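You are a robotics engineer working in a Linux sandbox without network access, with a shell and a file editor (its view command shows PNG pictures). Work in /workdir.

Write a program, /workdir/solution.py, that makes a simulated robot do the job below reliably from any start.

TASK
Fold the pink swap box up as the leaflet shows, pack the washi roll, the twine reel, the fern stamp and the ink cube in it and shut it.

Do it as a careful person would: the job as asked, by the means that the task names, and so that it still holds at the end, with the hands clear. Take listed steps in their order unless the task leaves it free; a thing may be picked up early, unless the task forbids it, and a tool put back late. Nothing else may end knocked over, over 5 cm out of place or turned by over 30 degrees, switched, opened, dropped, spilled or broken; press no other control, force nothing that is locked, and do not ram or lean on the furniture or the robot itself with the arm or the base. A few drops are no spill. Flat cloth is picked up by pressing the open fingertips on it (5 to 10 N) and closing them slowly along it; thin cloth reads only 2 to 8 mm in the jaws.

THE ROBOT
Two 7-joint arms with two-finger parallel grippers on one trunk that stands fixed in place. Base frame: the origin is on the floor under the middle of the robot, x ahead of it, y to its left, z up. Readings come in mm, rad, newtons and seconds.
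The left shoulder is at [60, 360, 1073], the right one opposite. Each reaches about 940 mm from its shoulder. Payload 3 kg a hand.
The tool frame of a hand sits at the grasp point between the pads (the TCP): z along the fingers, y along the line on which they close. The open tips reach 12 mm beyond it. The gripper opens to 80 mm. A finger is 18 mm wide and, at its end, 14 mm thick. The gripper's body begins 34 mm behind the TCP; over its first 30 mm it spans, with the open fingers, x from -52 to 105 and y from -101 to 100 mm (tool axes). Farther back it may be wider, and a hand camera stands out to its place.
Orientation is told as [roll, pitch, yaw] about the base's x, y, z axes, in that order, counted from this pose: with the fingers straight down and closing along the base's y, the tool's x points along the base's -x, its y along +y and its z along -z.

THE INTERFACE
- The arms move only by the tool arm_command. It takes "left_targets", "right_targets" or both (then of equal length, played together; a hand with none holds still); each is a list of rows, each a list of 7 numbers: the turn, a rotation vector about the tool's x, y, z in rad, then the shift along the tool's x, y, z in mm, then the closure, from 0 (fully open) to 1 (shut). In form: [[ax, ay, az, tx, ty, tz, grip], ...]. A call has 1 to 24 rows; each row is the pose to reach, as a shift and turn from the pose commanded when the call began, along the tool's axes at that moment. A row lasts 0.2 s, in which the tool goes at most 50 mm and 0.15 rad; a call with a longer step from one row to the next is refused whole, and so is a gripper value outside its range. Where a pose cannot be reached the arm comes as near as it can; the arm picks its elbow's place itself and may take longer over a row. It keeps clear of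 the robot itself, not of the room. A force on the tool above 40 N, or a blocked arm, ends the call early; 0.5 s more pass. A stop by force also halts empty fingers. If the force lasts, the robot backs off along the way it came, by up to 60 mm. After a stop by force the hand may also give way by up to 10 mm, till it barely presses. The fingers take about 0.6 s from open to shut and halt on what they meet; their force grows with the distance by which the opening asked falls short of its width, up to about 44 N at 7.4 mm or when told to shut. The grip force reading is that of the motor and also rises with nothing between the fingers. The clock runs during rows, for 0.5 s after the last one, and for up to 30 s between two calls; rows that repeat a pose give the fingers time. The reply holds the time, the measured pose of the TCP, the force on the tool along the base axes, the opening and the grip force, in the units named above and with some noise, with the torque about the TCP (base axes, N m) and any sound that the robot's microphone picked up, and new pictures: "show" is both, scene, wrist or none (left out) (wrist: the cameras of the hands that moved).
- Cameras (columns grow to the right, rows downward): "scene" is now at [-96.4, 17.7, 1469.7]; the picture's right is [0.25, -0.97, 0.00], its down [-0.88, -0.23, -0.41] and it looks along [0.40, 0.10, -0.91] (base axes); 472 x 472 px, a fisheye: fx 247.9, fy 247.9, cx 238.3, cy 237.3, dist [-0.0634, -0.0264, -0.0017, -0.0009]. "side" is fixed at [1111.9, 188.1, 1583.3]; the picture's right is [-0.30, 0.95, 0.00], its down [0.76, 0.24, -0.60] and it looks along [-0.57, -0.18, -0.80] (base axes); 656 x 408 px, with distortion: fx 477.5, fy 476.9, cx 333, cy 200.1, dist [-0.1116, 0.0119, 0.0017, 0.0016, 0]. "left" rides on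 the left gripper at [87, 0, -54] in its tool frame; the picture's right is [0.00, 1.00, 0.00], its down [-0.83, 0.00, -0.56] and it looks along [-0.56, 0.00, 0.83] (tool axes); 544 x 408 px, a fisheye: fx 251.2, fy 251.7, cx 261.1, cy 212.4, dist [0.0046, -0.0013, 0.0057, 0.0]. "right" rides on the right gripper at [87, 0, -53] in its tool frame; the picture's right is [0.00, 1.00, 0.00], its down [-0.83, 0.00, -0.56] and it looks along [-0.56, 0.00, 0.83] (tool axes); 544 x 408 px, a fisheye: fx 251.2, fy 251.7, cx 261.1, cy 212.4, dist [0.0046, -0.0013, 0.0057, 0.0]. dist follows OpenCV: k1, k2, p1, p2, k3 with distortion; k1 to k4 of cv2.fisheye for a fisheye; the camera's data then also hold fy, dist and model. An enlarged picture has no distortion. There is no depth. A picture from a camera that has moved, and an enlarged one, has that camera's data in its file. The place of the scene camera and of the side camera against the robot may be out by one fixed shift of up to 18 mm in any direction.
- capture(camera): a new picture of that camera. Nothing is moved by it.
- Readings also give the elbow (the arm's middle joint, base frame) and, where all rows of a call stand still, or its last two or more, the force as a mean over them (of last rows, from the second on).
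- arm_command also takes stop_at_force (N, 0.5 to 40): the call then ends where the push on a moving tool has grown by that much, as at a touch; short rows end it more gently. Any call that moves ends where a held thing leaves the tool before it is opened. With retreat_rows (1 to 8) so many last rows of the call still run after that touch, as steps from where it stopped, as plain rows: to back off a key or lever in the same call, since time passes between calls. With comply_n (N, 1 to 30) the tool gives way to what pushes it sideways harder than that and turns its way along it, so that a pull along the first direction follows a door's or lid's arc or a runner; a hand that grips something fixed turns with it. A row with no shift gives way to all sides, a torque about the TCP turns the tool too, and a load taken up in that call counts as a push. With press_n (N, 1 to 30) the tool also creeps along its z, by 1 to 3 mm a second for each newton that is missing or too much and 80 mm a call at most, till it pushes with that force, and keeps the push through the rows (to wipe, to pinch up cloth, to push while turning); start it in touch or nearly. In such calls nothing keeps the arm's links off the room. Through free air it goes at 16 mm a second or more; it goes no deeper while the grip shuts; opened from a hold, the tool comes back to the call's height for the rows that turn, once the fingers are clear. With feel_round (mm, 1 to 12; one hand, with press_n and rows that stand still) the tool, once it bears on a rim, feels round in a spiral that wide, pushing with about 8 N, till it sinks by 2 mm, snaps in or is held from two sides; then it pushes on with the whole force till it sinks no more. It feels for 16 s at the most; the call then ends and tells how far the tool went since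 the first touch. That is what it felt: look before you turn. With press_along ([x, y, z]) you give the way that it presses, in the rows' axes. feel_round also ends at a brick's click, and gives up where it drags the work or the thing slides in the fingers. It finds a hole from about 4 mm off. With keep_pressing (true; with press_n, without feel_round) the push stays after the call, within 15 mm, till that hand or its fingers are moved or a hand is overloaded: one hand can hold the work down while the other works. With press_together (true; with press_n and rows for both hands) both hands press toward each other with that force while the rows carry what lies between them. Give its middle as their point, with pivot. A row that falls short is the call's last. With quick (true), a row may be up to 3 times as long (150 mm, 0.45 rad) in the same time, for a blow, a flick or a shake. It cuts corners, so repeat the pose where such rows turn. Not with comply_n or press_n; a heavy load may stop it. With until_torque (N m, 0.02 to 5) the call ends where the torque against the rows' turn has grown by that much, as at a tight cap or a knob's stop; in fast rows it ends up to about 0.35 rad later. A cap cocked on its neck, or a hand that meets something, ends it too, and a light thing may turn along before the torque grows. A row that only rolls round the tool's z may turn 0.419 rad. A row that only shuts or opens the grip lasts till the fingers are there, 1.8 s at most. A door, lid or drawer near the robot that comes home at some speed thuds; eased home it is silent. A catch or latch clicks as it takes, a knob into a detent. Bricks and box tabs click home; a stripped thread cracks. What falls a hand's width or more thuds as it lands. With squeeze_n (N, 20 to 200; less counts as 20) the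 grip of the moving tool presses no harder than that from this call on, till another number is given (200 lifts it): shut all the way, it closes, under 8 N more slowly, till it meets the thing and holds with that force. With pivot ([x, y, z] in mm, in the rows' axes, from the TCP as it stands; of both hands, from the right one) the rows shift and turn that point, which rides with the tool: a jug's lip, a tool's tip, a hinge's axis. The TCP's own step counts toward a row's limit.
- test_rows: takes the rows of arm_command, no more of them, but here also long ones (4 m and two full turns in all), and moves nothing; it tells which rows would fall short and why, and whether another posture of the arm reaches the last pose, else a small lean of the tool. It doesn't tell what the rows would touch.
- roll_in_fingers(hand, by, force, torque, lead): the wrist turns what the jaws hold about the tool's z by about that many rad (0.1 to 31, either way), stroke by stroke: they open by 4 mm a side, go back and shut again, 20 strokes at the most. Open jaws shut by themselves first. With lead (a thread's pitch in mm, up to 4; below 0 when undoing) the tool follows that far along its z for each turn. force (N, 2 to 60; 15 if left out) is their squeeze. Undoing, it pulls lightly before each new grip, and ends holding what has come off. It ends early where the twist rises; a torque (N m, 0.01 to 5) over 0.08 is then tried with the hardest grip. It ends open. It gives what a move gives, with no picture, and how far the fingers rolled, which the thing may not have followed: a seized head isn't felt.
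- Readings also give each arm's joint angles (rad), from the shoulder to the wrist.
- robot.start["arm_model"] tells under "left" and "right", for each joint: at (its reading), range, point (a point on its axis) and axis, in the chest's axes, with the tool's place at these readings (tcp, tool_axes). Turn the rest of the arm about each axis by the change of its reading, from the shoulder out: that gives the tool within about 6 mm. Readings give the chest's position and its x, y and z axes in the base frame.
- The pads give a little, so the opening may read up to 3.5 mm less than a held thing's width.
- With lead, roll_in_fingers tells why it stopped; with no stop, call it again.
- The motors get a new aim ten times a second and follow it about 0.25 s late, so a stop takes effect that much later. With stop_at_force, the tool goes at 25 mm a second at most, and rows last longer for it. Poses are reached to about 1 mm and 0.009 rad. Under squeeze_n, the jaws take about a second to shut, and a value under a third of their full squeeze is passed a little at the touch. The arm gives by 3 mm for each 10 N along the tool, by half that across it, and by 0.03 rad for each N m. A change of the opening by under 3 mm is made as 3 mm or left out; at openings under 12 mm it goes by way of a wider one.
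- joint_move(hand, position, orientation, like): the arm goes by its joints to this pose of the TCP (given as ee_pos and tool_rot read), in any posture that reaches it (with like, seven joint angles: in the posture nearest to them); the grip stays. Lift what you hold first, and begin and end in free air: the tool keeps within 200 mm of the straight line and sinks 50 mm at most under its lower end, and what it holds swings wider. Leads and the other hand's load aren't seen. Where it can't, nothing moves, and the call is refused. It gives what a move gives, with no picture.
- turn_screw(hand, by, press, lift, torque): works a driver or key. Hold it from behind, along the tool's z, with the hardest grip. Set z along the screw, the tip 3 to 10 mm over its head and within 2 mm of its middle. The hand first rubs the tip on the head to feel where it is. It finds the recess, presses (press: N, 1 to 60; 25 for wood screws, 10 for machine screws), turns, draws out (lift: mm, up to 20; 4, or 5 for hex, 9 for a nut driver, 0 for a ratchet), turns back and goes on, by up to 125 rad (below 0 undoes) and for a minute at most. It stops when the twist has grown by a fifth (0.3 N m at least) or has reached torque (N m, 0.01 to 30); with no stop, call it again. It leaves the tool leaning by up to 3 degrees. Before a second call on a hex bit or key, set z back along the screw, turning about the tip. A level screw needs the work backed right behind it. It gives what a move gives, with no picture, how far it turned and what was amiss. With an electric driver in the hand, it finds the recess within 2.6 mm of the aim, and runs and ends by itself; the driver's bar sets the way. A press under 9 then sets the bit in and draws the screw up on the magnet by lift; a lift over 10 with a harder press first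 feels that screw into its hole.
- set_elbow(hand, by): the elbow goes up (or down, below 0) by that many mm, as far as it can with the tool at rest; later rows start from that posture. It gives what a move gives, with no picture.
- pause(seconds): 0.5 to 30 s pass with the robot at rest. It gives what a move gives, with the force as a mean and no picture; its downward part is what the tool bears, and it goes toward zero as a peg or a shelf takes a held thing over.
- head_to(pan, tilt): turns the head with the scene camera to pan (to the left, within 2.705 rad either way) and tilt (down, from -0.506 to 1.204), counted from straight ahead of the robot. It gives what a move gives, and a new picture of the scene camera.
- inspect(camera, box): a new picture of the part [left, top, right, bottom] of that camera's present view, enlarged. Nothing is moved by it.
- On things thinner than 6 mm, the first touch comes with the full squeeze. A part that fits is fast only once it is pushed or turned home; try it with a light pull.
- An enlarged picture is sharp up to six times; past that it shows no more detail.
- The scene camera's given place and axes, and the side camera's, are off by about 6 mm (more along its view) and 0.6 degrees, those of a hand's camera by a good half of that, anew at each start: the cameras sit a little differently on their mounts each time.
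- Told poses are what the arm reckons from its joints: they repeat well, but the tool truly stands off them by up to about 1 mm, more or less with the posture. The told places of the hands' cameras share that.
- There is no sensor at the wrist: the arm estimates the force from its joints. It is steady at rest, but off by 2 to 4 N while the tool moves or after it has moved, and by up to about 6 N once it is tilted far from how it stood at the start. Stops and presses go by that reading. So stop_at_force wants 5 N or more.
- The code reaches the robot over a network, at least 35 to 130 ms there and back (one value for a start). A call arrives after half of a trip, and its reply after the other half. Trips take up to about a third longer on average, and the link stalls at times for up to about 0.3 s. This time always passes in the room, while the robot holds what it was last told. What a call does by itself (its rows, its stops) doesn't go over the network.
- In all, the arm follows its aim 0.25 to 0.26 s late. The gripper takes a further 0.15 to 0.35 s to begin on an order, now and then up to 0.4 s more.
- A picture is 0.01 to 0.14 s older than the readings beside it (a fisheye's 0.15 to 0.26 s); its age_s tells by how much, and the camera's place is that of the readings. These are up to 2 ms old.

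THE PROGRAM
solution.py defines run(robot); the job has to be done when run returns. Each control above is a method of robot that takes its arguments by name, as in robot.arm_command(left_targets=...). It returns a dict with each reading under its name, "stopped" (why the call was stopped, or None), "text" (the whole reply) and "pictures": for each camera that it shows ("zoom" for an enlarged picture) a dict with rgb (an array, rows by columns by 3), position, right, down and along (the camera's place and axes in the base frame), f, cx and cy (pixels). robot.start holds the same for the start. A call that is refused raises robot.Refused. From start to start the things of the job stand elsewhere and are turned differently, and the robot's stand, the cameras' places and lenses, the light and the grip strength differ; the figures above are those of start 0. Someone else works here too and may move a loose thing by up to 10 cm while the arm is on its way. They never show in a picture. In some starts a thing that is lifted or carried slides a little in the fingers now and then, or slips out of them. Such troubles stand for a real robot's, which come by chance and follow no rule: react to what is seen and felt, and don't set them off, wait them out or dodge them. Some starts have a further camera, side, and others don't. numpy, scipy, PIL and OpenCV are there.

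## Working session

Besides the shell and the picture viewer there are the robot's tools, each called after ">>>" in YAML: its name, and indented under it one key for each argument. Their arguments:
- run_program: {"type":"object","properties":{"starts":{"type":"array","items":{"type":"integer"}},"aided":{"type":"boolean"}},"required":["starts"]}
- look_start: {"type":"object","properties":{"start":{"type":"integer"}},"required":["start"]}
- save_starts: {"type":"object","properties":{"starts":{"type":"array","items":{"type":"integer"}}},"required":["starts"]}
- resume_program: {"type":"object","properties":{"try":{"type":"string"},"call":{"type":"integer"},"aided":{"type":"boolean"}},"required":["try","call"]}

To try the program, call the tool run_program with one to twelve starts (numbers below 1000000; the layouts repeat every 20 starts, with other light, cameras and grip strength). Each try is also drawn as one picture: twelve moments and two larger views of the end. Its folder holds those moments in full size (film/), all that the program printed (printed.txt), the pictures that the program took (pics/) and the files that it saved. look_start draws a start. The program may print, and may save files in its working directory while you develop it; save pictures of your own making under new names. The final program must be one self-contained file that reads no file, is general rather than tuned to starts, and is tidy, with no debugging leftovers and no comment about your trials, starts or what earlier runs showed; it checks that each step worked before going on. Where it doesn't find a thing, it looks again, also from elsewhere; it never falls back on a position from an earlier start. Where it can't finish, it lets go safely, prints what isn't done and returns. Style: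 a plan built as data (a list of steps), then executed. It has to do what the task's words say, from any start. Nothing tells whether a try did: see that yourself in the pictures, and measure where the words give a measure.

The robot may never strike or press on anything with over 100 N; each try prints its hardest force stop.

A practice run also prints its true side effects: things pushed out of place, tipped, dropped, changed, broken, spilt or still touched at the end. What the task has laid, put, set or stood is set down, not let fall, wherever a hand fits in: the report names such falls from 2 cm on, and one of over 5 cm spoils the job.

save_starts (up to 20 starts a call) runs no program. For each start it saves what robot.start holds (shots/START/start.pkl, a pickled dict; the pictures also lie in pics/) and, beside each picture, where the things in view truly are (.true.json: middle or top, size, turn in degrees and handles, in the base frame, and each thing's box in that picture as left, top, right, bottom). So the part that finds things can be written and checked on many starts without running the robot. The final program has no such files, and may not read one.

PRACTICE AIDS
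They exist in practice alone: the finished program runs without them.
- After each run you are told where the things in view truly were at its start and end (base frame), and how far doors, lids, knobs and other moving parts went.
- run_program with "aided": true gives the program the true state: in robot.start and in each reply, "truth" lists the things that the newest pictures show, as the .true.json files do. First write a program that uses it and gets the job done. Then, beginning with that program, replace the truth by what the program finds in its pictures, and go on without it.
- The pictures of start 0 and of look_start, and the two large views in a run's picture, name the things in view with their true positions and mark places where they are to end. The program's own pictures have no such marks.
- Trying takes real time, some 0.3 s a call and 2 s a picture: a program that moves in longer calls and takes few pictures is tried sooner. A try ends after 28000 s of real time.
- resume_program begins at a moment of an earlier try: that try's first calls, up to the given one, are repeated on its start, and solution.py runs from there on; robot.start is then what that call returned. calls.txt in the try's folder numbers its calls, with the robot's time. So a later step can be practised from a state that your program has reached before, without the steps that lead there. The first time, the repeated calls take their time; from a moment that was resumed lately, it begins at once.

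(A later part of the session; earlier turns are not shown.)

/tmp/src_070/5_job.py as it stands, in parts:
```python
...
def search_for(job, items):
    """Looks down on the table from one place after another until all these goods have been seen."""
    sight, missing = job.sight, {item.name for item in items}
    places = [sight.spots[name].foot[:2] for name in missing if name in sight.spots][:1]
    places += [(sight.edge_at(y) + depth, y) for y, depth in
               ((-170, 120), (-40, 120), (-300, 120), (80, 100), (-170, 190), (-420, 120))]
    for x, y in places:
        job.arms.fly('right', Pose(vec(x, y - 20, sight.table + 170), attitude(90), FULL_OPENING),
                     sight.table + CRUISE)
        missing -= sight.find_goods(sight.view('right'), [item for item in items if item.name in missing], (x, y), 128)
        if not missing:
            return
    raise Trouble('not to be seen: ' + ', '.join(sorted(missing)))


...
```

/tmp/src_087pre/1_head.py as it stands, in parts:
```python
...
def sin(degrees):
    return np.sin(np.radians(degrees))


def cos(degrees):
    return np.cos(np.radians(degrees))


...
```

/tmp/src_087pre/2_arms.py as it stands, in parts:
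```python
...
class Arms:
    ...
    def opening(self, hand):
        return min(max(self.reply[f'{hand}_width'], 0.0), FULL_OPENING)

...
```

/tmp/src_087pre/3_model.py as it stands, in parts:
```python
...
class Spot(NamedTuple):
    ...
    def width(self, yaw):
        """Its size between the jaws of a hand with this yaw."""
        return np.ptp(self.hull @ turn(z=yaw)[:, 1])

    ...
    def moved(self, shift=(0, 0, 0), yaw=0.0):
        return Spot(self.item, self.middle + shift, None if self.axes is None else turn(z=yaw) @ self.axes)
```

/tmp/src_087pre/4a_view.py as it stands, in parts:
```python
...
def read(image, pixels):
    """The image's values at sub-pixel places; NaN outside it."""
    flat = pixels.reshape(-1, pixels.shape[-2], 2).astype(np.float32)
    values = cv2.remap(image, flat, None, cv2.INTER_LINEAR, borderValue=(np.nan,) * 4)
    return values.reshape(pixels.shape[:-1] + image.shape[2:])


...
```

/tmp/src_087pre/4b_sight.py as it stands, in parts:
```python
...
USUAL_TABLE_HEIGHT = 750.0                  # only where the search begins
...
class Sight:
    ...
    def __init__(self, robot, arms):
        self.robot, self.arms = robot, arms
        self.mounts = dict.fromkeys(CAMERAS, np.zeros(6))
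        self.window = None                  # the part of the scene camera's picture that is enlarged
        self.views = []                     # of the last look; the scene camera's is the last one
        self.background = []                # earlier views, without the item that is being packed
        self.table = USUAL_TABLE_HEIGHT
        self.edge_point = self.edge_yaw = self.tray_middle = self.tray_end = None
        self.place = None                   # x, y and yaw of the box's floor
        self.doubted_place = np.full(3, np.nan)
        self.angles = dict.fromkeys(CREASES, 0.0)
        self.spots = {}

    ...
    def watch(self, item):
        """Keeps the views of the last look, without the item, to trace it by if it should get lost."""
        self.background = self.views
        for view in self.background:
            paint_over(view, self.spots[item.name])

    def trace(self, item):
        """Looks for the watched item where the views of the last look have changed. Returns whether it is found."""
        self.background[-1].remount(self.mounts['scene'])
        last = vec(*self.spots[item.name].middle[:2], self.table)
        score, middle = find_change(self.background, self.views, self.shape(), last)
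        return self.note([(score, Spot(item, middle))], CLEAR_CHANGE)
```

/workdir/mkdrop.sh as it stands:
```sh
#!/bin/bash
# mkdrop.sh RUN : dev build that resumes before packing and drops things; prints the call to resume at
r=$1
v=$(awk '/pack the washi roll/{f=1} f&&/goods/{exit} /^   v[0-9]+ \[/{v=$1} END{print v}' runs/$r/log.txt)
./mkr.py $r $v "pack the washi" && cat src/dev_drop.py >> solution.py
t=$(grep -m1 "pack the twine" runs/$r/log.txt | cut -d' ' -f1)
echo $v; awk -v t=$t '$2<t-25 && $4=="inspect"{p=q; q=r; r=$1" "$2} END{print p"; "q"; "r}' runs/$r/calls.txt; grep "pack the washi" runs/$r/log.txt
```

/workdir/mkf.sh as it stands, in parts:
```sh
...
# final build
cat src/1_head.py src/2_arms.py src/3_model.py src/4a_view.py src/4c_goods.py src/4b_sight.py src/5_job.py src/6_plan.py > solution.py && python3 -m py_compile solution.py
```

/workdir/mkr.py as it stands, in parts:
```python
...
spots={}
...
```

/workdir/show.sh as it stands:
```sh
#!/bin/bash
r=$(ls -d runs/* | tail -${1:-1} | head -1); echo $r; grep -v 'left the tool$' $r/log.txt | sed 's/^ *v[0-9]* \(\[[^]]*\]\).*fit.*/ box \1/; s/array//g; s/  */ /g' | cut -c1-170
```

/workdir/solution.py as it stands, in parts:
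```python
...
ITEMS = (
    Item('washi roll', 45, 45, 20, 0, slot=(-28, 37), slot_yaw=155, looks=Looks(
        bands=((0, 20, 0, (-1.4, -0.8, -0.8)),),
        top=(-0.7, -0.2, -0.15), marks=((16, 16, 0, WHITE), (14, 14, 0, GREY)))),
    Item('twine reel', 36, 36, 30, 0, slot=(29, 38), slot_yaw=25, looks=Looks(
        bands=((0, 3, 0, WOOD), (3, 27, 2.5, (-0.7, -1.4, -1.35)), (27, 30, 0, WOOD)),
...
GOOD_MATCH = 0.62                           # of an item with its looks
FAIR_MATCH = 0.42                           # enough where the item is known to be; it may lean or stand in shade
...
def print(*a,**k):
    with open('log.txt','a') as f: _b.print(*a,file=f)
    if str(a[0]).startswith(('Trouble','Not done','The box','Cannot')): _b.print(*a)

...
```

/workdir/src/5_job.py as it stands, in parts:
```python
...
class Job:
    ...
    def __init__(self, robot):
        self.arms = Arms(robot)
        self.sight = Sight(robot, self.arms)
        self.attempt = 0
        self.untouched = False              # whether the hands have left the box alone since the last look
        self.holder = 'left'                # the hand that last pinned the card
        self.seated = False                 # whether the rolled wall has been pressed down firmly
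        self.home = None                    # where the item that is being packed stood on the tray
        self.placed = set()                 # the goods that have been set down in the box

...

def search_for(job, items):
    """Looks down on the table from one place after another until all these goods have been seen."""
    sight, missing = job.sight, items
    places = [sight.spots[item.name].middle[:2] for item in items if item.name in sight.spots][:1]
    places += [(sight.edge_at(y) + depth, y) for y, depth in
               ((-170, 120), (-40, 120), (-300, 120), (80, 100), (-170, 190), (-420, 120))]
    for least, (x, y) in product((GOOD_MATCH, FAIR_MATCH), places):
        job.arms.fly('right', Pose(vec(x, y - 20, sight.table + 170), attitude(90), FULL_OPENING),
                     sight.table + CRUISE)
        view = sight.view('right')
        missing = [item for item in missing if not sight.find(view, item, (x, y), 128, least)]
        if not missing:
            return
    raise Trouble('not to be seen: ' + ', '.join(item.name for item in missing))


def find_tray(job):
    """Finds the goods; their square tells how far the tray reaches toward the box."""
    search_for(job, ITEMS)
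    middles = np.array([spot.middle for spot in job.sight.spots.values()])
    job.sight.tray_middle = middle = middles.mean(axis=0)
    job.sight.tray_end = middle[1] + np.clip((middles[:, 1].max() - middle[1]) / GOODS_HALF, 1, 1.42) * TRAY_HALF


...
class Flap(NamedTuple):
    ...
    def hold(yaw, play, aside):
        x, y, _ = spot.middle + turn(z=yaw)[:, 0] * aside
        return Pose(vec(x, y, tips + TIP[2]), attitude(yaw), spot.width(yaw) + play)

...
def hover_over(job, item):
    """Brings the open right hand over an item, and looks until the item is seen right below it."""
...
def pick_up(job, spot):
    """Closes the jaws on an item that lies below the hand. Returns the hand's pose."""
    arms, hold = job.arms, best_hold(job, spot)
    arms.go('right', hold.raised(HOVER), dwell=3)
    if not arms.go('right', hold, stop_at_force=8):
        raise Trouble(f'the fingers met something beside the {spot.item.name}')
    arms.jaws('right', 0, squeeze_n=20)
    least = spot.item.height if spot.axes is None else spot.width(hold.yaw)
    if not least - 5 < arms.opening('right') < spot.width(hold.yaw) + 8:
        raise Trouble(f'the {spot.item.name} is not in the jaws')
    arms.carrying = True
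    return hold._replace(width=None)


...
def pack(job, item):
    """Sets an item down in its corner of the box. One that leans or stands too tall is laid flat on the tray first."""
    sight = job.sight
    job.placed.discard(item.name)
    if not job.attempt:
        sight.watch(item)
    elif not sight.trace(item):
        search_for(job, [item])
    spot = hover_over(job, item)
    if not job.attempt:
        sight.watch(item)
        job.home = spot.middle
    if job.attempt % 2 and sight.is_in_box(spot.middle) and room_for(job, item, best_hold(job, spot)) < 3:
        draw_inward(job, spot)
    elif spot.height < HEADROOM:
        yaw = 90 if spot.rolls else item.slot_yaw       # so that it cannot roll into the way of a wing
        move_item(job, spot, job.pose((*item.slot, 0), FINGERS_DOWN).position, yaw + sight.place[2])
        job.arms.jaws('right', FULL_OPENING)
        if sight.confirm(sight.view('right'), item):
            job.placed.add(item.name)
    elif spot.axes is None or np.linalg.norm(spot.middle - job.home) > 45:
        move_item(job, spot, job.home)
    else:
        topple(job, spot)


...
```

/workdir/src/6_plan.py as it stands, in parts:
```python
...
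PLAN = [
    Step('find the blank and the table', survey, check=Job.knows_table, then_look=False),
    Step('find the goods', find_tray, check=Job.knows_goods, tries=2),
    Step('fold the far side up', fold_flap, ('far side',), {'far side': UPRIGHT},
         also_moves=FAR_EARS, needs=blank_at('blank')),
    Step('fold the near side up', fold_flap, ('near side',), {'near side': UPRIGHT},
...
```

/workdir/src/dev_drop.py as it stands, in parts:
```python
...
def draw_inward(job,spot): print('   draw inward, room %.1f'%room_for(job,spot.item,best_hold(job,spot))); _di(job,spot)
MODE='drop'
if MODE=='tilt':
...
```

```bash
cd /workdir; ./show.sh | grep -v "^ box" | head -70
```

```text
runs/091_start134
756 pack the washi roll
756 slide the box into place
 v3 goods washi 0 0.89 [-0.5 0. -0.5] tilt 0
 move washi roll h20 slot yaw 90 w 61 room 18 [ 97.6 -146. ]
 DROP washi roll moving at [ 14. -86.]
 v5 trace washi 0.74 (([-6. , 1.5, -5.6]), 'at', ([ 42.8, -104.2]), 27, 'tilt', 35) 0.5s
 v6 goods washi 0 0.31 [ 10. 24.5 -13.5] 0.53 [ -1.5 -19.5 -1. ] tilt 35
 move washi roll ball home yaw 90 w 65 room 8 [ 36.8 -102.6]
 v8 trace washi 0.61 (([-1.7, 0.9, 2.3]), 'at', ([ 96.6, -154.6]), 14, 'tilt', 0) 0.5s
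 v9 goods washi 0 0.90 [-0.7 -1.1 -0.5] 0.39 [ 7.3 -14.6 12. ] tilt 0
 move washi roll h20 slot yaw 90 w 61 room 18 [ 96. -155.6]
 v10 goods washi 0 0.84 [ 2. -0.5 0.5] tilt 0
852 pack the twine reel
 v12 goods twine 0 0.94 [-0.5 -1. -0.5] tilt 0
 move twine reel h30 slot yaw 90 w 52 room 23 [ 92.3 -230. ]
 DROP twine reel moving at [ 10. -93.]
 v14 trace twine 0.74 (([-2.2, 2.6, -3.9]), 'at', ([ 65.2, -127.4]), 22, 'tilt', 90) 0.6s
 v15 goods twine 0 0.52 [18.3 17.1 -3.5] 0.91 [-1.2 -0.4 -0.5] tilt 90
 move twine reel h36 slot yaw 4 w 52 room 6 [ 64. -127.8]
 v16 goods twine 0 0.42 [ 0.1 -24.1 -2.5] 0.80 [-0.4 -0.6 0.5] tilt 90
905 pack the fern stamp
 v18 goods fern 0 0.82 [-0.5 -1. -0.5] tilt 0
 move fern stamp h22 slot yaw 92 w 50 room 52 [ 12.3 -146.9]
 DROP fern stamp still at [ 5. -103.]
 v20 trace fern 0.81 (([ 0.2, 3.9, -3.9]), 'at', ([ -14.7, -111.6]), 28, 'tilt', 91) 0.5s
 v21 goods fern 0 0.32 [ 1.7 7.9 -13.5] 0.57 [ 1.2 4.9 -7.8] 0.49 [-1.3 -4.6 -0.8] 0.27 [ 10.2 2.9 -13.5] tilt 91
 move fern stamp ball home yaw 90 w 78 room 16 [ -14.4 -107.7]
 v23 trace fern 0.72 (([-2.9, 3.3, 1.9]), 'at', ([ 12.7, -147. ]), 21, 'tilt', 90) 0.5s
 v24 goods fern 0 0.36 [ 1.6 1.3 -6.5] 0.78 [-0.9 -1.7 -0.8] 0.66 [ -2.4 -10.7 6.2] 0.37 [-1.4 -6.2 -6.5] tilt 90
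 move fern stamp h34 slot yaw 90 w 38 room 51 [ 11.7 -148.7]
 v25 goods fern 0 0.42 [11.2 8.7 -5.5] 0.64 [1.2 1.7 0.2] 0.61 [-8.8 2.2 7.2] 0.12 [-28.8 31.2 -5.5] tilt 90
985 pack the ink cube
 v27 goods ink c 0 0.88 [-1.5 -2. -0. ] tilt 0
 move ink cube h21 slot yaw 82 w 49 room 99 [ 7.4 -228.1]
 DROP ink cube still at [-11. -56.]
 v29 trace ink c 0.69 (([-0.5, -0.5, -0.9]), 'at', ([-18.8, -36.4]), 20, 'tilt', 90) 0.6s
 v30 goods ink c 0 0.38 [ 4.5 5.5 -6. ] 0.62 [-1.5 -2. -0. ] 0.48 [-2.5 0.5 -6. ] tilt 90
 move ink cube h33 slot yaw 69 w 49 room 7 [-20.4 -38.4]
 v31 goods ink c 0 0.36 [ 3.6 1.2 -6. ] 0.60 [-1.9 1.2 -0. ] 0.44 [-4.4 1.2 -6. ] tilt 90
The box part is done
```

```bash
cd /workdir; python3 - <<'EOF'
p='src/5_job.py'; s=open(p).read()
s=s.replace("""        self.home = None                    # where the item that is being packed stood on the tray
""","""        self.missed = False                 # whether the jaws have closed beside the item that they were to take
""")
s=s.replace("""    if not least - 5 < arms.opening('right') < spot.width(hold.yaw) + 8:
        raise""","""    job.missed = not least - 5 < arms.opening('right') < spot.width(hold.yaw) + 8
    if job.missed:
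        raise""")
s=s.replace("""    elif not sight.trace(item):
        search_for(job, [item])
    spot = hover_over(job, item)
    if not job.attempt:
        sight.watch(item)
        job.home = spot.middle
""","""    elif job.missed or not sight.trace(item):
        job.missed = False
        search_for(job, [item])
    spot = hover_over(job, item)
    if not job.attempt:
        sight.watch(item)                   # again, since someone may have moved it
""")
s=s.replace("job.home","sight.home")
open(p,'w').write(s)
p='src/4b_sight.py'; s=open(p).read()
s=s.replace("""        self.table = USUAL_TABLE_HEIGHT
""","""        self.home = None                    # where that item stood on the tray
        self.table = USUAL_TABLE_HEIGHT
""")
s=s.replace("""        self.background = self.views
""","""        self.background, self.home = self.views, self.spots[item.name].middle
""")
open(p,'w').write(s)
EOF
sed -n '/^def pack/,/^def on_lid/p' src/5_job.py; cat src/4a_view.py | sed -n 1,135p
```

```text
def pack(job, item):
    """Sets an item down in its corner of the box. One that leans or stands too tall is laid flat on the tray first."""
    sight = job.sight
    job.placed.discard(item.name)
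    if not job.attempt:
        sight.watch(item)
    elif job.missed or not sight.trace(item):
        job.missed = False
        search_for(job, [item])
    spot = hover_over(job, item)
    if not job.attempt:
        sight.watch(item)                   # again, since someone may have moved it
    if job.attempt % 2 and sight.is_in_box(spot.middle) and room_for(job, item, best_hold(job, spot)) < 3:
        draw_inward(job, spot)
    elif spot.height < HEADROOM:
        yaw = 90 if spot.rolls else item.slot_yaw       # so that it cannot roll into the way of a wing
        move_item(job, spot, job.pose((*item.slot, 0), FINGERS_DOWN).position, yaw + sight.place[2])
        job.arms.jaws('right', FULL_OPENING)
        if sight.confirm(sight.view('right'), item):
            job.placed.add(item.name)
    elif spot.axes is None or np.linalg.norm(spot.middle - sight.home) > 45:
        move_item(job, spot, sight.home)
    else:
        topple(job, spot)


def on_lid(lid, reach, off):
# ---------------------------------------------------------------------------------------------- pictures

def read(image, pixels):
    """The image's values at sub-pixel places; NaN outside it."""
    flat = pixels.reshape(-1, pixels.shape[-2], 2).astype(np.float32)
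    values = cv2.remap(image, flat, None, cv2.INTER_LINEAR, borderValue=(np.nan,) * 4)
    return values.reshape(pixels.shape[:-1] + image.shape[2:])


def gripper_blinds(tool):
    """Outlines of what an open gripper hides from its own camera."""
    return [tool.position + np.array([(10, y, z) for y in span(y0, y1, 10)]
                                     + [(10, y, -60) for y in span(y1, y0, 10)]) @ tool.axes.T
            for y0, y1, z in ((-95, -30, 17), (30, 95, 17), (-250, 250, -27))]


def arm_blinds(tool, elbow, picture):
    """Discs that cover a hand and its forearm in a picture from afar."""
    balls = [(tool.position + tool.axes @ point, radius) for point, radius in (
        ((0, -46, -12), 30), ((0, 46, -12), 30), ((0, -60, -70), 55), ((0, 60, -70), 55), ((80, 0, -65), 45),
        ((0, 0, -80), 65), ((0, 0, -130), 65), ((0, 0, -170), 70))]
    wrist = tool.position - WRIST * tool.axes[:, 2]
    balls += [(point, 85) for point in np.linspace(wrist, elbow, 12)]
    ring = np.outer(cos(span(0, 360, 20)), picture['right']) + np.outer(sin(span(0, 360, 20)), picture['down'])
    return [point + radius * ring for point, radius in balls]


class View:
    """A picture and its camera.

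    The mount is a shift and a turn that correct the camera's told place. The blinds outline what the robot hides.
    """

    def __init__(self, picture, camera, mount, blinds=()):
        self.camera, self.picture = camera, picture
        self.told_axes = np.array([picture[axis] for axis in ('right', 'down', 'along')], float)
        self.remount(mount)
        self.rgb = picture['rgb'].astype(np.float32)
        self.hidden = hidden = self._unlit() | (self.cover(blinds) > 0)
        red, green, blue = cv2.split(self.rgb)
        light, chroma = red + green + blue, red + blue - 2 * green
        lit = ~hidden & (light > np.median(light[~hidden]) * 0.6)
        chroma -= light * np.percentile(chroma[lit] / light[lit], 35)
        self.pink = np.clip(cv2.GaussianBlur(chroma / (light + 60), (0, 0), 0.8) / 0.06 - 1.2, -1, 1) * ~hidden
        self.chroma = np.where(hidden, np.nan, cv2.GaussianBlur(chroma, (0, 0), 0.6)).astype(np.float32)
        self.shade = np.where(hidden, np.nan, cv2.GaussianBlur(np.log(light + 40), (0, 0), 0.6)).astype(np.float32)
        self.rgb[hidden] = np.nan

    def remount(self, mount):
        self.position = vec(*self.picture['position']) + mount[:3] @ self.told_axes
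        self.axes = turn(*mount[3:]) @ self.told_axes

    def _unlit(self):
        """The pixels that lie outside the lens's circle."""
        dark = (cv2.blur(self.rgb.max(axis=2), (5, 5)) < 12).astype(np.uint8)
        rows, columns = np.indices(dark.shape)
        off_axis = np.hypot(columns - self.picture['cx'], rows - self.picture['cy']) / self.picture['f']
        return (cv2.dilate(dark, np.ones((11, 11))) > 0) & (off_axis > 0.85)

    def project(self, points):
        local = (points - self.position) @ self.axes.T
        aside = np.hypot(local[..., 0], local[..., 1]) + 1e-9
        angle = np.arctan2(aside, local[..., 2])
        if self.picture.get('model') == 'fisheye':
            bent = angle * np.polyval([*self.picture['dist'][3::-1], 1], np.minimum(angle, 1.3) ** 2)
        else:
            bent = np.tan(np.minimum(angle, 1.3))
        focal = self.picture['f'], self.picture.get('fy', self.picture['f'])
        middle = self.picture['cx'], self.picture['cy']
        return local[..., :2] * (bent / aside)[..., None] * focal + middle

    def cover(self, outlines):
        """A mask of the pixels inside any of these outlines."""
        mask = np.zeros(self.rgb.shape[:2], np.uint8)
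        for outline in outlines:
            cv2.fillPoly(mask, [np.round(self.project(outline) * 16).astype(np.int32)], 1, shift=4)
        return mask

    def from_above(self, image, middle, half, step=1.0):
        """What the image shows of a level square round a point; rows run along y, columns along x."""
        x, y = np.meshgrid(*[np.arange(-half, half + step / 2, step)] * 2)
        return read(image, self.project(middle + np.dstack((x, y, 0 * x))))


# ---------------------------------------------------------------------------------------------- the box in pictures

FLAT_ORIGIN = vec(120, 175)


def draw_flat_blank():
    """The number of the panel, counted from 1, at each millimetre of the flat blank."""
    flat = np.zeros((484, 241), np.uint8)
    for number, panel in enumerate(PANELS.values(), 1):
        cv2.fillPoly(flat, [np.round(np.array(panel.outline) + FLAT_ORIGIN).astype(np.int32)], number)
    return flat


def trace_rims():
    """Points along the panels' outlines: their panel, place and outward direction on the flat blank."""
    rows = []
    for number, panel in enumerate(PANELS.values()):
        corners = np.array(panel.outline, float)
        sense = np.sign(cv2.contourArea(corners.astype(np.float32), True))
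        for a, b in zip(corners, np.roll(corners, -1, axis=0)):
            count = max(1, round(np.linalg.norm(b - a) / 5))
            outward = sense * vec(b[1] - a[1], a[0] - b[0]) / np.linalg.norm(b - a)
            rows += [(number, *a + (b - a) * (k + 0.5) / count, 0, *outward, 0) for k in range(count)]
    rows = np.array(rows)
    return rows[:, 0].astype(int), rows[:, 1:4], rows[:, 4:]


FLAT_BLANK = draw_flat_blank()
RIM_PANEL, RIM_POINT, RIM_OUTWARD = trace_rims()
CREASES = list(PANELS)[1:]


def is_cut(panel, point, outward):
    """Whether the outline is a cut edge at this point, and not a crease."""
    name = list(PANELS)[panel]
    column, row = np.round((point + 1.8 * outward)[:2] + FLAT_ORIGIN).astype(int)
    beyond = list(PANELS)[FLAT_BLANK[row, column] - 1] if FLAT_BLANK[row, column] else ''
    return not beyond or name != PANELS[beyond].parent and beyond != PANELS[name].parent


RIM_IS_CUT = np.array([is_cut(*rim) for rim in zip(RIM_PANEL, RIM_POINT, RIM_OUTWARD)])


class Shape:
    """The box at a state: x, y and yaw of its floor, then the angles of its creases."""

    def __init__(self, state, table):
        frames = {'floor': (turn(z=state[2]), vec(*state[:2], table + CARD / 2))}
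        for name, angle in zip(CREASES, state[3:]):
            panel = PANELS[name]
            axes, origin = frames[panel.parent]
```

```bash
cd /workdir; python3 - <<'EOF'
p='src/5_job.py'; s=open(p).read()
s=s.replace("def search_for(job, items):","def search_for(job, items, least=GOOD_MATCH):")
s=s.replace("    for least, (x, y) in product((GOOD_MATCH, FAIR_MATCH), places):\n","    for x, y in places:\n")
s=s.replace("""    search_for(job, ITEMS)
""","""    unseen = [item for item in ITEMS if item.name not in job.sight.spots]
    search_for(job, unseen, FAIR_MATCH if job.attempt else GOOD_MATCH)
""")
open(p,'w').write(s)
EOF
./mkf.sh; awk 'length>120{print FNR}' solution.py; python3 -m pyflakes solution.py 2>/dev/null; python3 - <<'EOF'
import ast,re,collections
s=open('/workdir/solution.py').read(); t=ast.parse(s)
names=[n.name for n in ast.walk(t) if isinstance(n,(ast.FunctionDef,ast.ClassDef))]
for n in t.body:
    if isinstance(n,ast.Assign):
        for x in ast.walk(n.targets[0]):
            if isinstance(x,ast.Name): names.append(x.id)
    if isinstance(n,(ast.Import,ast.ImportFrom)): names+= [a.asname or a.name for a in n.names]
names+=[n.attr for n in ast.walk(t) if isinstance(n,ast.Attribute) and isinstance(n.ctx,ast.Store)]
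print([n for n in set(names) if len(re.findall(r'\b'+n+r'\b',s))<2])
EOF
wc -l solution.py
```

```text
[]
1925 solution.py
```

>>> run_program:
  starts: [344494,108268,125,1002]

```text
start 344494: the program ran to its end; ended at 1097 s after 630 calls; force stops 0; side effects: none; picture: runs/092_start344494/film.png
truly, at the start (base frame, mm): pink swap box middle [599.0, 263.0, 761.0], turned -5.0 degrees; washi roll middle [631.0, -8.0, 774.0], turned -92.0 degrees; pink swap box inside top [599.0, 265.0, 763.0], turned -5.0 degrees; twine reel middle [628.0, -88.0, 779.0], turned -92.0 degrees; fern stamp middle [551.0, -5.0, 775.0], turned -88.0 degrees; ink cube middle [548.0, -85.0, 774.0], turned -97.0 degrees; pink swap box left front ear middle [495.0, 169.0, 761.0], turned to -0.0 degrees (shut 90.0, open 0.0); cream goods tray middle [589.0, -46.0, 766.0], turned -92.0 degrees; pink swap box left side middle [504.0, 272.0, 761.0], turned to 0.0 degrees (shut 90.0, open 0.0); pink swap box front wall middle [590.0, 163.0, 761.0], turned to -0.0 degrees (shut 90.0, open 0.0); pink swap box wall top middle [588.0, 138.0, 761.0], turned to 0.0 degrees (shut 90.0, open 0.0); pink swap box inner wall middle [585.0, 114.0, 761.0], turned to 0.0 degrees (shut 90.0, open 0.0); pink swap box left back ear middle [513.0, 371.0, 761.0], turned to 0.0 degrees (shut 90.0, open 0.0); pink swap box back wall middle [608.0, 364.0, 761.0], turned to -0.0 degrees (shut 90.0, open 0.0); pink swap box right front ear middle [685.0, 152.0, 761.0], turned to -0.0 degrees (shut 90.0, open 0.0); journal cover middle [832.0, -135.0, 799.0], turned to -0.0 degrees (shut 0.0, open 192.0)
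truly, at the end (base frame, mm): pink swap box middle [536.0, 204.0, 761.0], turned -4.0 degrees; washi roll middle [509.0, 242.0, 773.0], turned -32.0 degrees; pink swap box inside top [536.0, 205.0, 763.0], turned -4.0 degrees; twine reel middle [568.0, 239.0, 778.0], turned -161.0 degrees; fern stamp middle [562.0, 177.0, 774.0], turned -3.0 degrees; ink cube middle [502.0, 182.0, 773.0], turned 176.0 degrees; pink swap box wall top middle [531.0, 128.0, 805.0], turned to 89.7 degrees (shut 90.0, open 0.0); pink swap box front wall middle [531.0, 124.0, 783.0], turned to 89.3 degrees (shut 90.0, open 0.0); pink swap box inner wall middle [531.0, 132.0, 783.0], turned to 89.4 degrees (shut 90.0, open 0.0); pink swap box right front ear middle [578.0, 125.0, 783.0], turned to 89.5 degrees (shut 90.0, open 0.0); pink swap box left front ear middle [484.0, 131.0, 783.0], turned to 89.5 degrees (shut 90.0, open 0.0); pink swap box lid flap middle [531.0, 137.0, 782.0], turned to 95.6 degrees (shut 90.0, open 0.0); cream goods tray middle [590.0, -46.0, 766.0], turned -92.0 degrees; pink swap box lid middle [536.0, 208.0, 802.0], turned to 91.7 degrees (shut 90.0, open 0.0); pink swap box back wall middle [541.0, 282.0, 783.0], turned to 90.6 degrees (shut 90.0, open 0.0); pink swap box right back ear middle [591.0, 276.0, 783.0], turned to 90.0 degrees (shut 90.0, open 0.0)
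truly, parts that move: pink swap box left front ear turns from 90 (shut) to 0 (open) degrees: -0 at the start, -13 to 150 on the way, 89.5 at the end; pink swap box left side turns from 90 (shut) to 0 (open) degrees: 0 at the start, 0 to 140.6 on the way, 89.3 at the end; pink swap box front wall turns from 90 (shut) to 0 (open) degrees: -0 at the start, -0 to 90.8 on the way, 89.3 at the end; pink swap box wall top turns from 90 (shut) to 0 (open) degrees: 0 at the start, 0 to 98.2 on the way, 89.7 at the end; pink swap box inner wall turns from 90 (shut) to 0 (open) degrees: 0 at the start, 0 to 107.2 on the way, 89.4 at the end; pink swap box left back ear turns from 90 (shut) to 0 (open) degrees: 0 at the start, -13 to 152.7 on the way, 90 at the end; pink swap box back wall turns from 90 (shut) to 0 (open) degrees: -0 at the start, -1.1 to 90.6 on the way, 90.6 at the end; pink swap box right front ear turns from 90 (shut) to 0 (open) degrees: -0 at the start, -12.4 to 151.6 on the way, 89.5 at the end
The box is folded, packed and shut.

start 108268: the program ran to its end; ended at 1091 s after 646 calls; force stops 0; side effects: none; picture: runs/092_start108268/film.png
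truly, at the start (base frame, mm): pink swap box middle [650.0, 86.0, 761.0], turned -2.0 degrees; washi roll middle [677.0, -186.0, 774.0], turned -105.0 degrees; pink swap box inside top [650.0, 88.0, 763.0], turned -2.0 degrees; twine reel middle [657.0, -263.0, 779.0], turned -105.0 degrees; fern stamp middle [600.0, -166.0, 775.0], turned -101.0 degrees; ink cube middle [580.0, -243.0, 774.0], turned -110.0 degrees; pink swap box back wall middle [654.0, 187.0, 761.0], turned to -0.0 degrees (shut 90.0, open 0.0); pink swap box left back ear middle [559.0, 190.0, 761.0], turned to 0.0 degrees (shut 90.0, open 0.0); pink swap box left side middle [555.0, 90.0, 761.0], turned to 0.0 degrees (shut 90.0, open 0.0); pink swap box right back ear middle [749.0, 183.0, 761.0], turned to 0.0 degrees (shut 90.0, open 0.0); pink swap box right side middle [746.0, 83.0, 761.0], turned to 0.0 degrees (shut 90.0, open 0.0); box leaflet middle [865.0, 250.0, 883.0], turned -90.0 degrees; pink swap box lid middle [658.0, 283.0, 761.0], turned to 0.0 degrees (shut 90.0, open 0.0); pink swap box front wall middle [646.0, -14.0, 761.0], turned to -0.0 degrees (shut 90.0, open 0.0); cream goods tray middle [629.0, -214.0, 766.0], turned -105.0 degrees; pink swap box left lid wing middle [572.0, 289.0, 761.0], turned to 0.0 degrees (shut 90.0, open 0.0)
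truly, at the end (base frame, mm): pink swap box middle [586.0, 138.0, 761.0], turned -4.0 degrees; washi roll middle [558.0, 177.0, 773.0], turned -44.0 degrees; pink swap box inside top [586.0, 140.0, 763.0], turned -4.0 degrees; twine reel middle [620.0, 172.0, 778.0], turned -175.0 degrees; fern stamp middle [614.0, 109.0, 774.0], turned 175.0 degrees; ink cube middle [556.0, 117.0, 773.0], turned 175.0 degrees; pink swap box wall top middle [580.0, 63.0, 804.0], turned to 92.6 degrees (shut 90.0, open 0.0); pink swap box front wall middle [580.0, 59.0, 783.0], turned to 89.3 degrees (shut 90.0, open 0.0); pink swap box inner wall middle [580.0, 66.0, 783.0], turned to 86.5 degrees (shut 90.0, open 0.0); pink swap box left front ear middle [533.0, 66.0, 783.0], turned to 89.5 degrees (shut 90.0, open 0.0); pink swap box right front ear middle [627.0, 59.0, 783.0], turned to 89.5 degrees (shut 90.0, open 0.0); pink swap box lid flap middle [581.0, 73.0, 781.0], turned to 98.6 degrees (shut 90.0, open 0.0); pink swap box lid middle [586.0, 143.0, 801.0], turned to 92.2 degrees (shut 90.0, open 0.0); pink swap box back wall middle [592.0, 217.0, 783.0], turned to 90.6 degrees (shut 90.0, open 0.0); pink swap box left back ear middle [542.0, 218.0, 783.0], turned to 90.0 degrees (shut 90.0, open 0.0); pink swap box right back ear middle [641.0, 210.0, 783.0], turned to 90.0 degrees (shut 90.0, open 0.0)
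truly, parts that move: pink swap box back wall turns from 90 (shut) to 0 (open) degrees: -0 at the start, -1.1 to 90.6 on the way, 90.6 at the end; pink swap box left back ear turns from 90 (shut) to 0 (open) degrees: 0 at the start, -11.5 to 153.6 on the way, 90 at the end; pink swap box left side turns from 90 (shut) to 0 (open) degrees: 0 at the start, 0 to 139.9 on the way, 89.5 at the end; pink swap box right back ear turns from 90 (shut) to 0 (open) degrees: 0 at the start, -11.9 to 150.4 on the way, 90 at the end; pink swap box right side turns from 90 (shut) to 0 (open) degrees: 0 at the start, 0 to 140.1 on the way, 89.4 at the end; pink swap box lid turns from 90 (shut) to 0 (open) degrees: 0 at the start, -0.4 to 92.2 on the way, 92.2 at the end; pink swap box front wall turns from 90 (shut) to 0 (open) degrees: -0 at the start, -0 to 90.7 on the way, 89.3 at the end; pink swap box left lid wing turns from 90 (shut) to 0 (open) degrees: 0 at the start, 0 to 107.1 on the way, 87.4 at the end
The box is folded, packed and shut.

start 125: the program ran to its end; ended at 1218 s after 723 calls; force stops 0; side effects: none; picture: runs/092_start125/film.png
truly, at the start (base frame, mm): pink swap box middle [502.0, 80.0, 761.0], turned -1.0 degrees; washi roll middle [419.0, -238.0, 774.0], turned 30.0 degrees; pink swap box inside top [502.0, 82.0, 763.0], turned -1.0 degrees; twine reel middle [488.0, -197.0, 779.0], turned 30.0 degrees; fern stamp middle [459.0, -307.0, 775.0], turned 34.0 degrees; ink cube middle [528.0, -267.0, 774.0], turned 25.0 degrees; box leaflet middle [715.0, 200.0, 883.0], turned -90.0 degrees; pink swap box right side middle [598.0, 78.0, 761.0], turned to 0.0 degrees (shut 90.0, open 0.0); pink swap box right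 front ear middle [595.0, -25.0, 761.0], turned to -0.0 degrees (shut 90.0, open 0.0); cream goods tray middle [474.0, -252.0, 766.0], turned 30.0 degrees; pink swap box right back ear middle [600.0, 178.0, 761.0], turned to 0.0 degrees (shut 90.0, open 0.0); pink swap box front wall middle [500.0, -21.0, 761.0], turned to -0.0 degrees (shut 90.0, open 0.0); journal cover middle [732.0, -285.0, 799.0], turned to -0.0 degrees (shut 0.0, open 192.0); pink swap box wall top middle [499.0, -45.0, 761.0], turned to 0.0 degrees (shut 90.0, open 0.0); pink swap box inner wall middle [499.0, -70.0, 761.0], turned to 0.0 degrees (shut 90.0, open 0.0); front leaf of the bethlehem card middle [862.0, 11.0, 772.0], turned to -0.0 degrees (shut 0.0, open 180.0)
truly, at the end (base frame, mm): pink swap box middle [485.0, 139.0, 761.0], turned -4.0 degrees; washi roll middle [459.0, 178.0, 773.0], turned 91.0 degrees; pink swap box inside top [485.0, 140.0, 763.0], turned -4.0 degrees; twine reel middle [516.0, 176.0, 778.0], turned -40.0 degrees; fern stamp middle [513.0, 111.0, 774.0], turned -4.0 degrees; ink cube middle [452.0, 118.0, 773.0], turned 86.0 degrees; pink swap box wall top middle [479.0, 63.0, 805.0], turned to 90.1 degrees (shut 90.0, open 0.0); pink swap box front wall middle [479.0, 60.0, 783.0], turned to 89.3 degrees (shut 90.0, open 0.0); pink swap box inner wall middle [480.0, 67.0, 783.0], turned to 88.9 degrees (shut 90.0, open 0.0); pink swap box left front ear middle [432.0, 66.0, 783.0], turned to 89.5 degrees (shut 90.0, open 0.0); pink swap box right front ear middle [526.0, 60.0, 783.0], turned to 89.5 degrees (shut 90.0, open 0.0); pink swap box lid flap middle [480.0, 74.0, 782.0], turned to 102.3 degrees (shut 90.0, open 0.0); pink swap box back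 wall middle [490.0, 217.0, 783.0], turned to 90.6 degrees (shut 90.0, open 0.0); pink swap box lid middle [485.0, 143.0, 801.0], turned to 91.9 degrees (shut 90.0, open 0.0); pink swap box right back ear middle [540.0, 211.0, 783.0], turned to 90.0 degrees (shut 90.0, open 0.0); pink swap box left back ear middle [440.0, 218.0, 783.0], turned to 90.0 degrees (shut 90.0, open 0.0)
truly, parts that move: pink swap box right side turns from 90 (shut) to 0 (open) degrees: 0 at the start, 0 to 141.9 on the way, 89.3 at the end; pink swap box right front ear turns from 90 (shut) to 0 (open) degrees: -0 at the start, -16.9 to 148.9 on the way, 89.5 at the end; pink swap box right back ear turns from 90 (shut) to 0 (open) degrees: 0 at the start, -16.9 to 151.2 on the way, 90 at the end; pink swap box front wall turns from 90 (shut) to 0 (open) degrees: -0 at the start, -0 to 90.7 on the way, 89.3 at the end; journal cover turns from 0 (shut) to 192 (open) degrees: -0 at the start, -0 to -0 on the way, -0 at the end; pink swap box wall top turns from 90 (shut) to 0 (open) degrees: 0 at the start, 0 to 97.8 on the way, 90.1 at the end; pink swap box inner wall turns from 90 (shut) to 0 (open) degrees: 0 at the start, 0 to 109.5 on the way, 88.9 at the end; front leaf of the bethlehem card turns from 0 (shut) to 180 (open) degrees: -0 at the start, -0 to -0 on the way, -0 at the end
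The box is folded, packed and shut.

start 1002: the program ran to its end; ended at 1065 s after 634 calls; force stops 0; side effects: none; picture: runs/092_start1002/film.png
truly, at the start (base frame, mm): pink swap box middle [637.0, 154.0, 761.0], turned -6.0 degrees; washi roll middle [589.0, -65.0, 774.0], turned -3.0 degrees; pink swap box inside top [637.0, 155.0, 763.0], turned -6.0 degrees; twine reel middle [669.0, -69.0, 779.0], turned -3.0 degrees; fern stamp middle [585.0, -145.0, 775.0], turned 1.0 degrees; ink cube middle [665.0, -149.0, 774.0], turned -8.0 degrees; pink swap box back wall middle [648.0, 254.0, 761.0], turned to -0.0 degrees (shut 90.0, open 0.0); pink swap box left side middle [542.0, 164.0, 761.0], turned to 0.0 degrees (shut 90.0, open 0.0); pink swap box right side middle [732.0, 143.0, 761.0], turned to 0.0 degrees (shut 90.0, open 0.0); pink swap box left back ear middle [553.0, 263.0, 761.0], turned to 0.0 degrees (shut 90.0, open 0.0); pink swap box right back ear middle [743.0, 243.0, 761.0], turned to 0.0 degrees (shut 90.0, open 0.0); pink swap box front wall middle [627.0, 53.0, 761.0], turned to -0.0 degrees (shut 90.0, open 0.0); pink swap box lid middle [658.0, 349.0, 761.0], turned to 0.0 degrees (shut 90.0, open 0.0); box leaflet middle [865.0, 300.0, 883.0], turned -90.0 degrees; pink swap box wall top middle [624.0, 29.0, 761.0], turned to 0.0 degrees (shut 90.0, open 0.0); pink swap box left front ear middle [531.0, 61.0, 761.0], turned to -0.0 degrees (shut 90.0, open 0.0)
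truly, at the end (base frame, mm): pink swap box middle [585.0, 143.0, 761.0], turned -6.0 degrees; washi roll middle [561.0, 182.0, 773.0], turned 55.0 degrees; pink swap box inside top [585.0, 145.0, 763.0], turned -6.0 degrees; twine reel middle [618.0, 178.0, 778.0], turned -75.0 degrees; fern stamp middle [611.0, 116.0, 774.0], turned -6.0 degrees; ink cube middle [550.0, 123.0, 773.0], turned -96.0 degrees; pink swap box wall top middle [578.0, 67.0, 805.0], turned to 90.0 degrees (shut 90.0, open 0.0); pink swap box front wall middle [577.0, 64.0, 783.0], turned to 89.3 degrees (shut 90.0, open 0.0); pink swap box inner wall middle [578.0, 71.0, 783.0], turned to 89.0 degrees (shut 90.0, open 0.0); pink swap box left front ear middle [531.0, 72.0, 783.0], turned to 89.5 degrees (shut 90.0, open 0.0); pink swap box lid flap middle [579.0, 76.0, 782.0], turned to 95.2 degrees (shut 90.0, open 0.0); pink swap box right front ear middle [625.0, 63.0, 783.0], turned to 89.5 degrees (shut 90.0, open 0.0); cream goods tray middle [627.0, -107.0, 766.0], turned -3.0 degrees; pink swap box lid middle [586.0, 147.0, 802.0], turned to 91.6 degrees (shut 90.0, open 0.0); pink swap box back wall middle [593.0, 221.0, 783.0], turned to 90.6 degrees (shut 90.0, open 0.0); pink swap box right back ear middle [642.0, 213.0, 783.0], turned to 90.0 degrees (shut 90.0, open 0.0)
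truly, parts that move: pink swap box back wall turns from 90 (shut) to 0 (open) degrees: -0 at the start, -1.1 to 90.6 on the way, 90.6 at the end; pink swap box left side turns from 90 (shut) to 0 (open) degrees: 0 at the start, 0 to 140.3 on the way, 89.3 at the end; pink swap box right side turns from 90 (shut) to 0 (open) degrees: 0 at the start, 0 to 139.5 on the way, 89.3 at the end; pink swap box left back ear turns from 90 (shut) to 0 (open) degrees: 0 at the start, -12.3 to 152.7 on the way, 90 at the end; pink swap box right back ear turns from 90 (shut) to 0 (open) degrees: 0 at the start, -10.7 to 150.9 on the way, 90 at the end; pink swap box front wall turns from 90 (shut) to 0 (open) degrees: -0 at the start, -0 to 91.1 on the way, 89.3 at the end; pink swap box lid turns from 90 (shut) to 0 (open) degrees: 0 at the start, -0.4 to 91.6 on the way, 91.6 at the end; pink swap box wall top turns from 90 (shut) to 0 (open) degrees: 0 at the start, 0 to 98.1 on the way, 90 at the end
The box is folded, packed and shut.
```

```bash
cd /workdir; cp solution.py /tmp/solution_092.py; rm -rf /tmp/src_092; cp -r src /tmp/src_092; cat runs/06[5-9]*/printed.txt runs/07[03]*/printed.txt runs/08[01]*/printed.txt runs/092*/printed.txt | grep -i "trouble\|cannot\|not done" | cut -c1-120 | sort | uniq -c | sort -rn
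```

```text
      5 Trouble in "pack the washi roll": the washi roll does not stay in its place
      5 Trouble in "pack the ink cube": the ink cube does not stay in its place
      5 Trouble in "pack the fern stamp": the fern stamp is not in the jaws
      3 Trouble in "find the blank and the table": the box has been moved
      2 Trouble in "roll the front wall over": stopped in row 4 (left hand): the force on the tool passed its limit at 40 N (the
      2 Trouble in "raise the front wall": a pose is out of reach
      2 Trouble in "find the blank and the table": the card is not where the hand was to hold it
      2 Not done: raise the front wall; roll the front wall over; press its tabs home; raise the back wall; fold the far wing in
      2 Not done: find the blank and the table; find the goods; fold the far side up; fold the near side up; fold the front ears
      2 Cannot go on: a pose is out of reach
      1 Trouble in "slide the blank into place": stopped in row 5 (left hand): the force on the tool passed its limit at 40 N (t
      1 Trouble in "pack the washi roll": stopped in row 4 (right hand): the held thing left the tool; the commanded pose is now
      1 Trouble in "pack the washi roll": stopped in row 3 (right hand): the held thing left the tool; the commanded pose is now
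      1 Trouble in "pack the ink cube": the ink cube is not in the jaws
      1 Trouble in "pack the ink cube": stopped in row 2 (right hand): the held thing left the tool; the commanded pose is now t
      1 Trouble in "pack the fern stamp": stopped in row 8 (right hand): the held thing left the tool; the commanded pose is now
      1 Trouble in "pack the fern stamp": stopped in row 3 (right hand): the held thing left the tool; the commanded pose is now
      1 Trouble in "fold the near side up": stopped in row 14 (left hand): the force on the tool passed its limit at 40 N (the r
      1 Trouble in "find the blank and the table": stopped in row 4 (left hand): the force on the tool passed its limit at 40 N 
      1 Not done: shut the lid, tuck inside
      1 Not done: press its tabs home; raise the back wall; fold the far wing in; fold the tuck in; fold the near wing in; pack 
      1 Not done: pack the washi roll; pack the twine reel; pack the fern stamp; pack the ink cube; slide the box into place; pr
      1 Not done: pack the ink cube; slide the box into place; press the front wall level again; bring the lid over, wings insid
      1 Not done: pack the fern stamp; pack the ink cube; slide the box into place; press the front wall level again; bring the 
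      1 Not done raise the front wall
```

View /workdir/runs/092_start125/film.png

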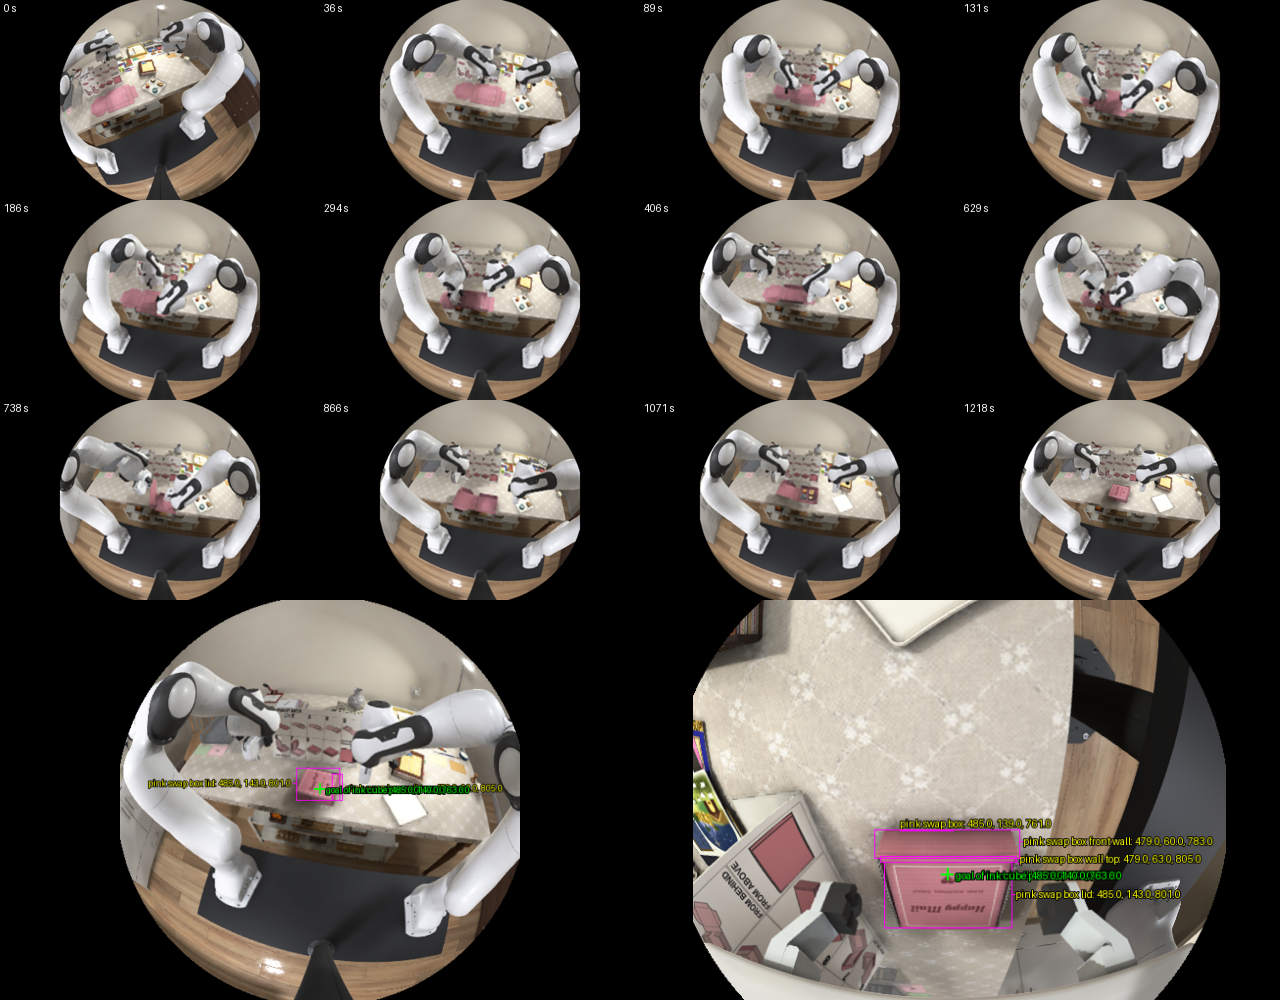

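```bash
cd /workdir; cat >> src/dev_drop.py <<'EOF'
if MODE=='moved':
    DROPS={it.name:0 for it in ITEMS}
    def pack2(job,item):
        if not job.attempt:
            a=_r.uniform(0,360); d=_r.uniform(20,100); job.sight.spots[item.name]=job.sight.spots[item.name].moved((d*cos(a),d*sin(a),0),_r.uniform(-40,40)); print('   belief shifted',round(a),round(d))
        pack(job,item)
    for _s in PLAN:
        if _s.act is pack: object.__setattr__(_s,'act',pack2)
EOF
sed -i "s/^MODE='drop'/MODE='moved'/" src/dev_drop.py; ./mkdrop.sh 060_start134
```

```text
v21
426 751.9; 429 760.3; 439 774.9
752 pack the washi roll
```

>>> resume_program:
  try: "060_start134"
  call: 426
  aided: true

```text
start 134: the program ran to its end; ended at 916 s after 120 calls; force stops 0; side effects: none; picture: runs/093_start134/film.png
truly, at the start (base frame, mm): pink swap box middle [599.0, 263.0, 761.0], turned -5.0 degrees; washi roll middle [631.0, -8.0, 774.0], turned -92.0 degrees; pink swap box inside top [599.0, 265.0, 763.0], turned -5.0 degrees; twine reel middle [628.0, -88.0, 779.0], turned -92.0 degrees; fern stamp middle [551.0, -5.0, 775.0], turned -88.0 degrees; ink cube middle [548.0, -85.0, 774.0], turned -97.0 degrees; box leaflet middle [815.0, 350.0, 883.0], turned -90.0 degrees; pink swap box right side middle [694.0, 255.0, 761.0], turned to 0.0 degrees (shut 90.0, open 0.0); pink swap box back wall middle [608.0, 364.0, 761.0], turned to -0.0 degrees (shut 90.0, open 0.0); pink swap box left side middle [504.0, 272.0, 761.0], turned to 0.0 degrees (shut 90.0, open 0.0); pink swap box front wall middle [590.0, 163.0, 761.0], turned to -0.0 degrees (shut 90.0, open 0.0); pink swap box wall top middle [588.0, 138.0, 761.0], turned to 0.0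 degrees (shut 90.0, open 0.0); pink swap box right back ear middle [703.0, 354.0, 761.0], turned to 0.0 degrees (shut 90.0, open 0.0); cream goods tray middle [589.0, -46.0, 766.0], turned -92.0 degrees; pink swap box right front ear middle [685.0, 152.0, 761.0], turned to -0.0 degrees (shut 90.0, open 0.0); pink swap box left back ear middle [513.0, 371.0, 761.0], turned to 0.0 degrees (shut 90.0, open 0.0)
truly, at the end (base frame, mm): pink swap box middle [534.0, 139.0, 761.0], turned 0.0 degrees; washi roll middle [506.0, 176.0, 773.0], turned -27.0 degrees; pink swap box inside top [534.0, 141.0, 763.0], turned 0.0 degrees; twine reel middle [565.0, 177.0, 778.0], turned -158.0 degrees; fern stamp middle [561.0, 115.0, 774.0], turned 0.0 degrees; ink cube middle [506.0, 116.0, 773.0], turned 179.0 degrees; pink swap box lid flap middle [534.0, 400.0, 821.0], turned to 90.0 degrees (shut 90.0, open 0.0); pink swap box lid middle [534.0, 332.0, 786.0], turned to 6.1 degrees (shut 90.0, open 0.0); pink swap box left lid wing middle [455.0, 332.0, 800.0], turned to 56.1 degrees (shut 90.0, open 0.0); pink swap box right lid wing middle [613.0, 332.0, 800.0], turned to 53.5 degrees (shut 90.0, open 0.0); pink swap box wall top middle [533.0, 63.0, 805.0], turned to 86.6 degrees (shut 90.0, open 0.0); cream goods tray middle [589.0, -46.0, 766.0], turned -92.0 degrees; pink swap box front wall middle [533.0, 60.0, 783.0], turned to 89.3 degrees (shut 90.0, open 0.0); pink swap box inner wall middle [533.0, 67.0, 784.0], turned to 92.4 degrees (shut 90.0, open 0.0); pink swap box back wall middle [534.0, 240.0, 765.0], turned to 8.4 degrees (shut 90.0, open 0.0); pink swap box right back ear middle [584.0, 215.0, 783.0], turned to 88.2 degrees (shut 90.0, open 0.0)
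truly, parts that move: pink swap box right side turns from 90 (shut) to 0 (open) degrees: 0 at the start, 0 to 89.1 on the way, 89.1 at the end; pink swap box back wall turns from 90 (shut) to 0 (open) degrees: -0 at the start, -0 to 8.4 on the way, 8.4 at the end; pink swap box left side turns from 90 (shut) to 0 (open) degrees: 0 at the start, 0 to 89.1 on the way, 89.1 at the end; pink swap box front wall turns from 90 (shut) to 0 (open) degrees: -0 at the start, -0 to 89.4 on the way, 89.3 at the end; pink swap box wall top turns from 90 (shut) to 0 (open) degrees: 0 at the start, 0 to 87.5 on the way, 86.6 at the end; pink swap box right back ear turns from 90 (shut) to 0 (open) degrees: 0 at the start, 0 to 88.2 on the way, 88.2 at the end; pink swap box right front ear turns from 90 (shut) to 0 (open) degrees: -0 at the start, -0 to 89.5 on the way, 89.5 at the end; pink swap box left back ear turns from 90 (shut) to 0 (open) degrees: 0 at the start, 0 to 88.2 on the way, 88.2 at the end
The box part is done
```

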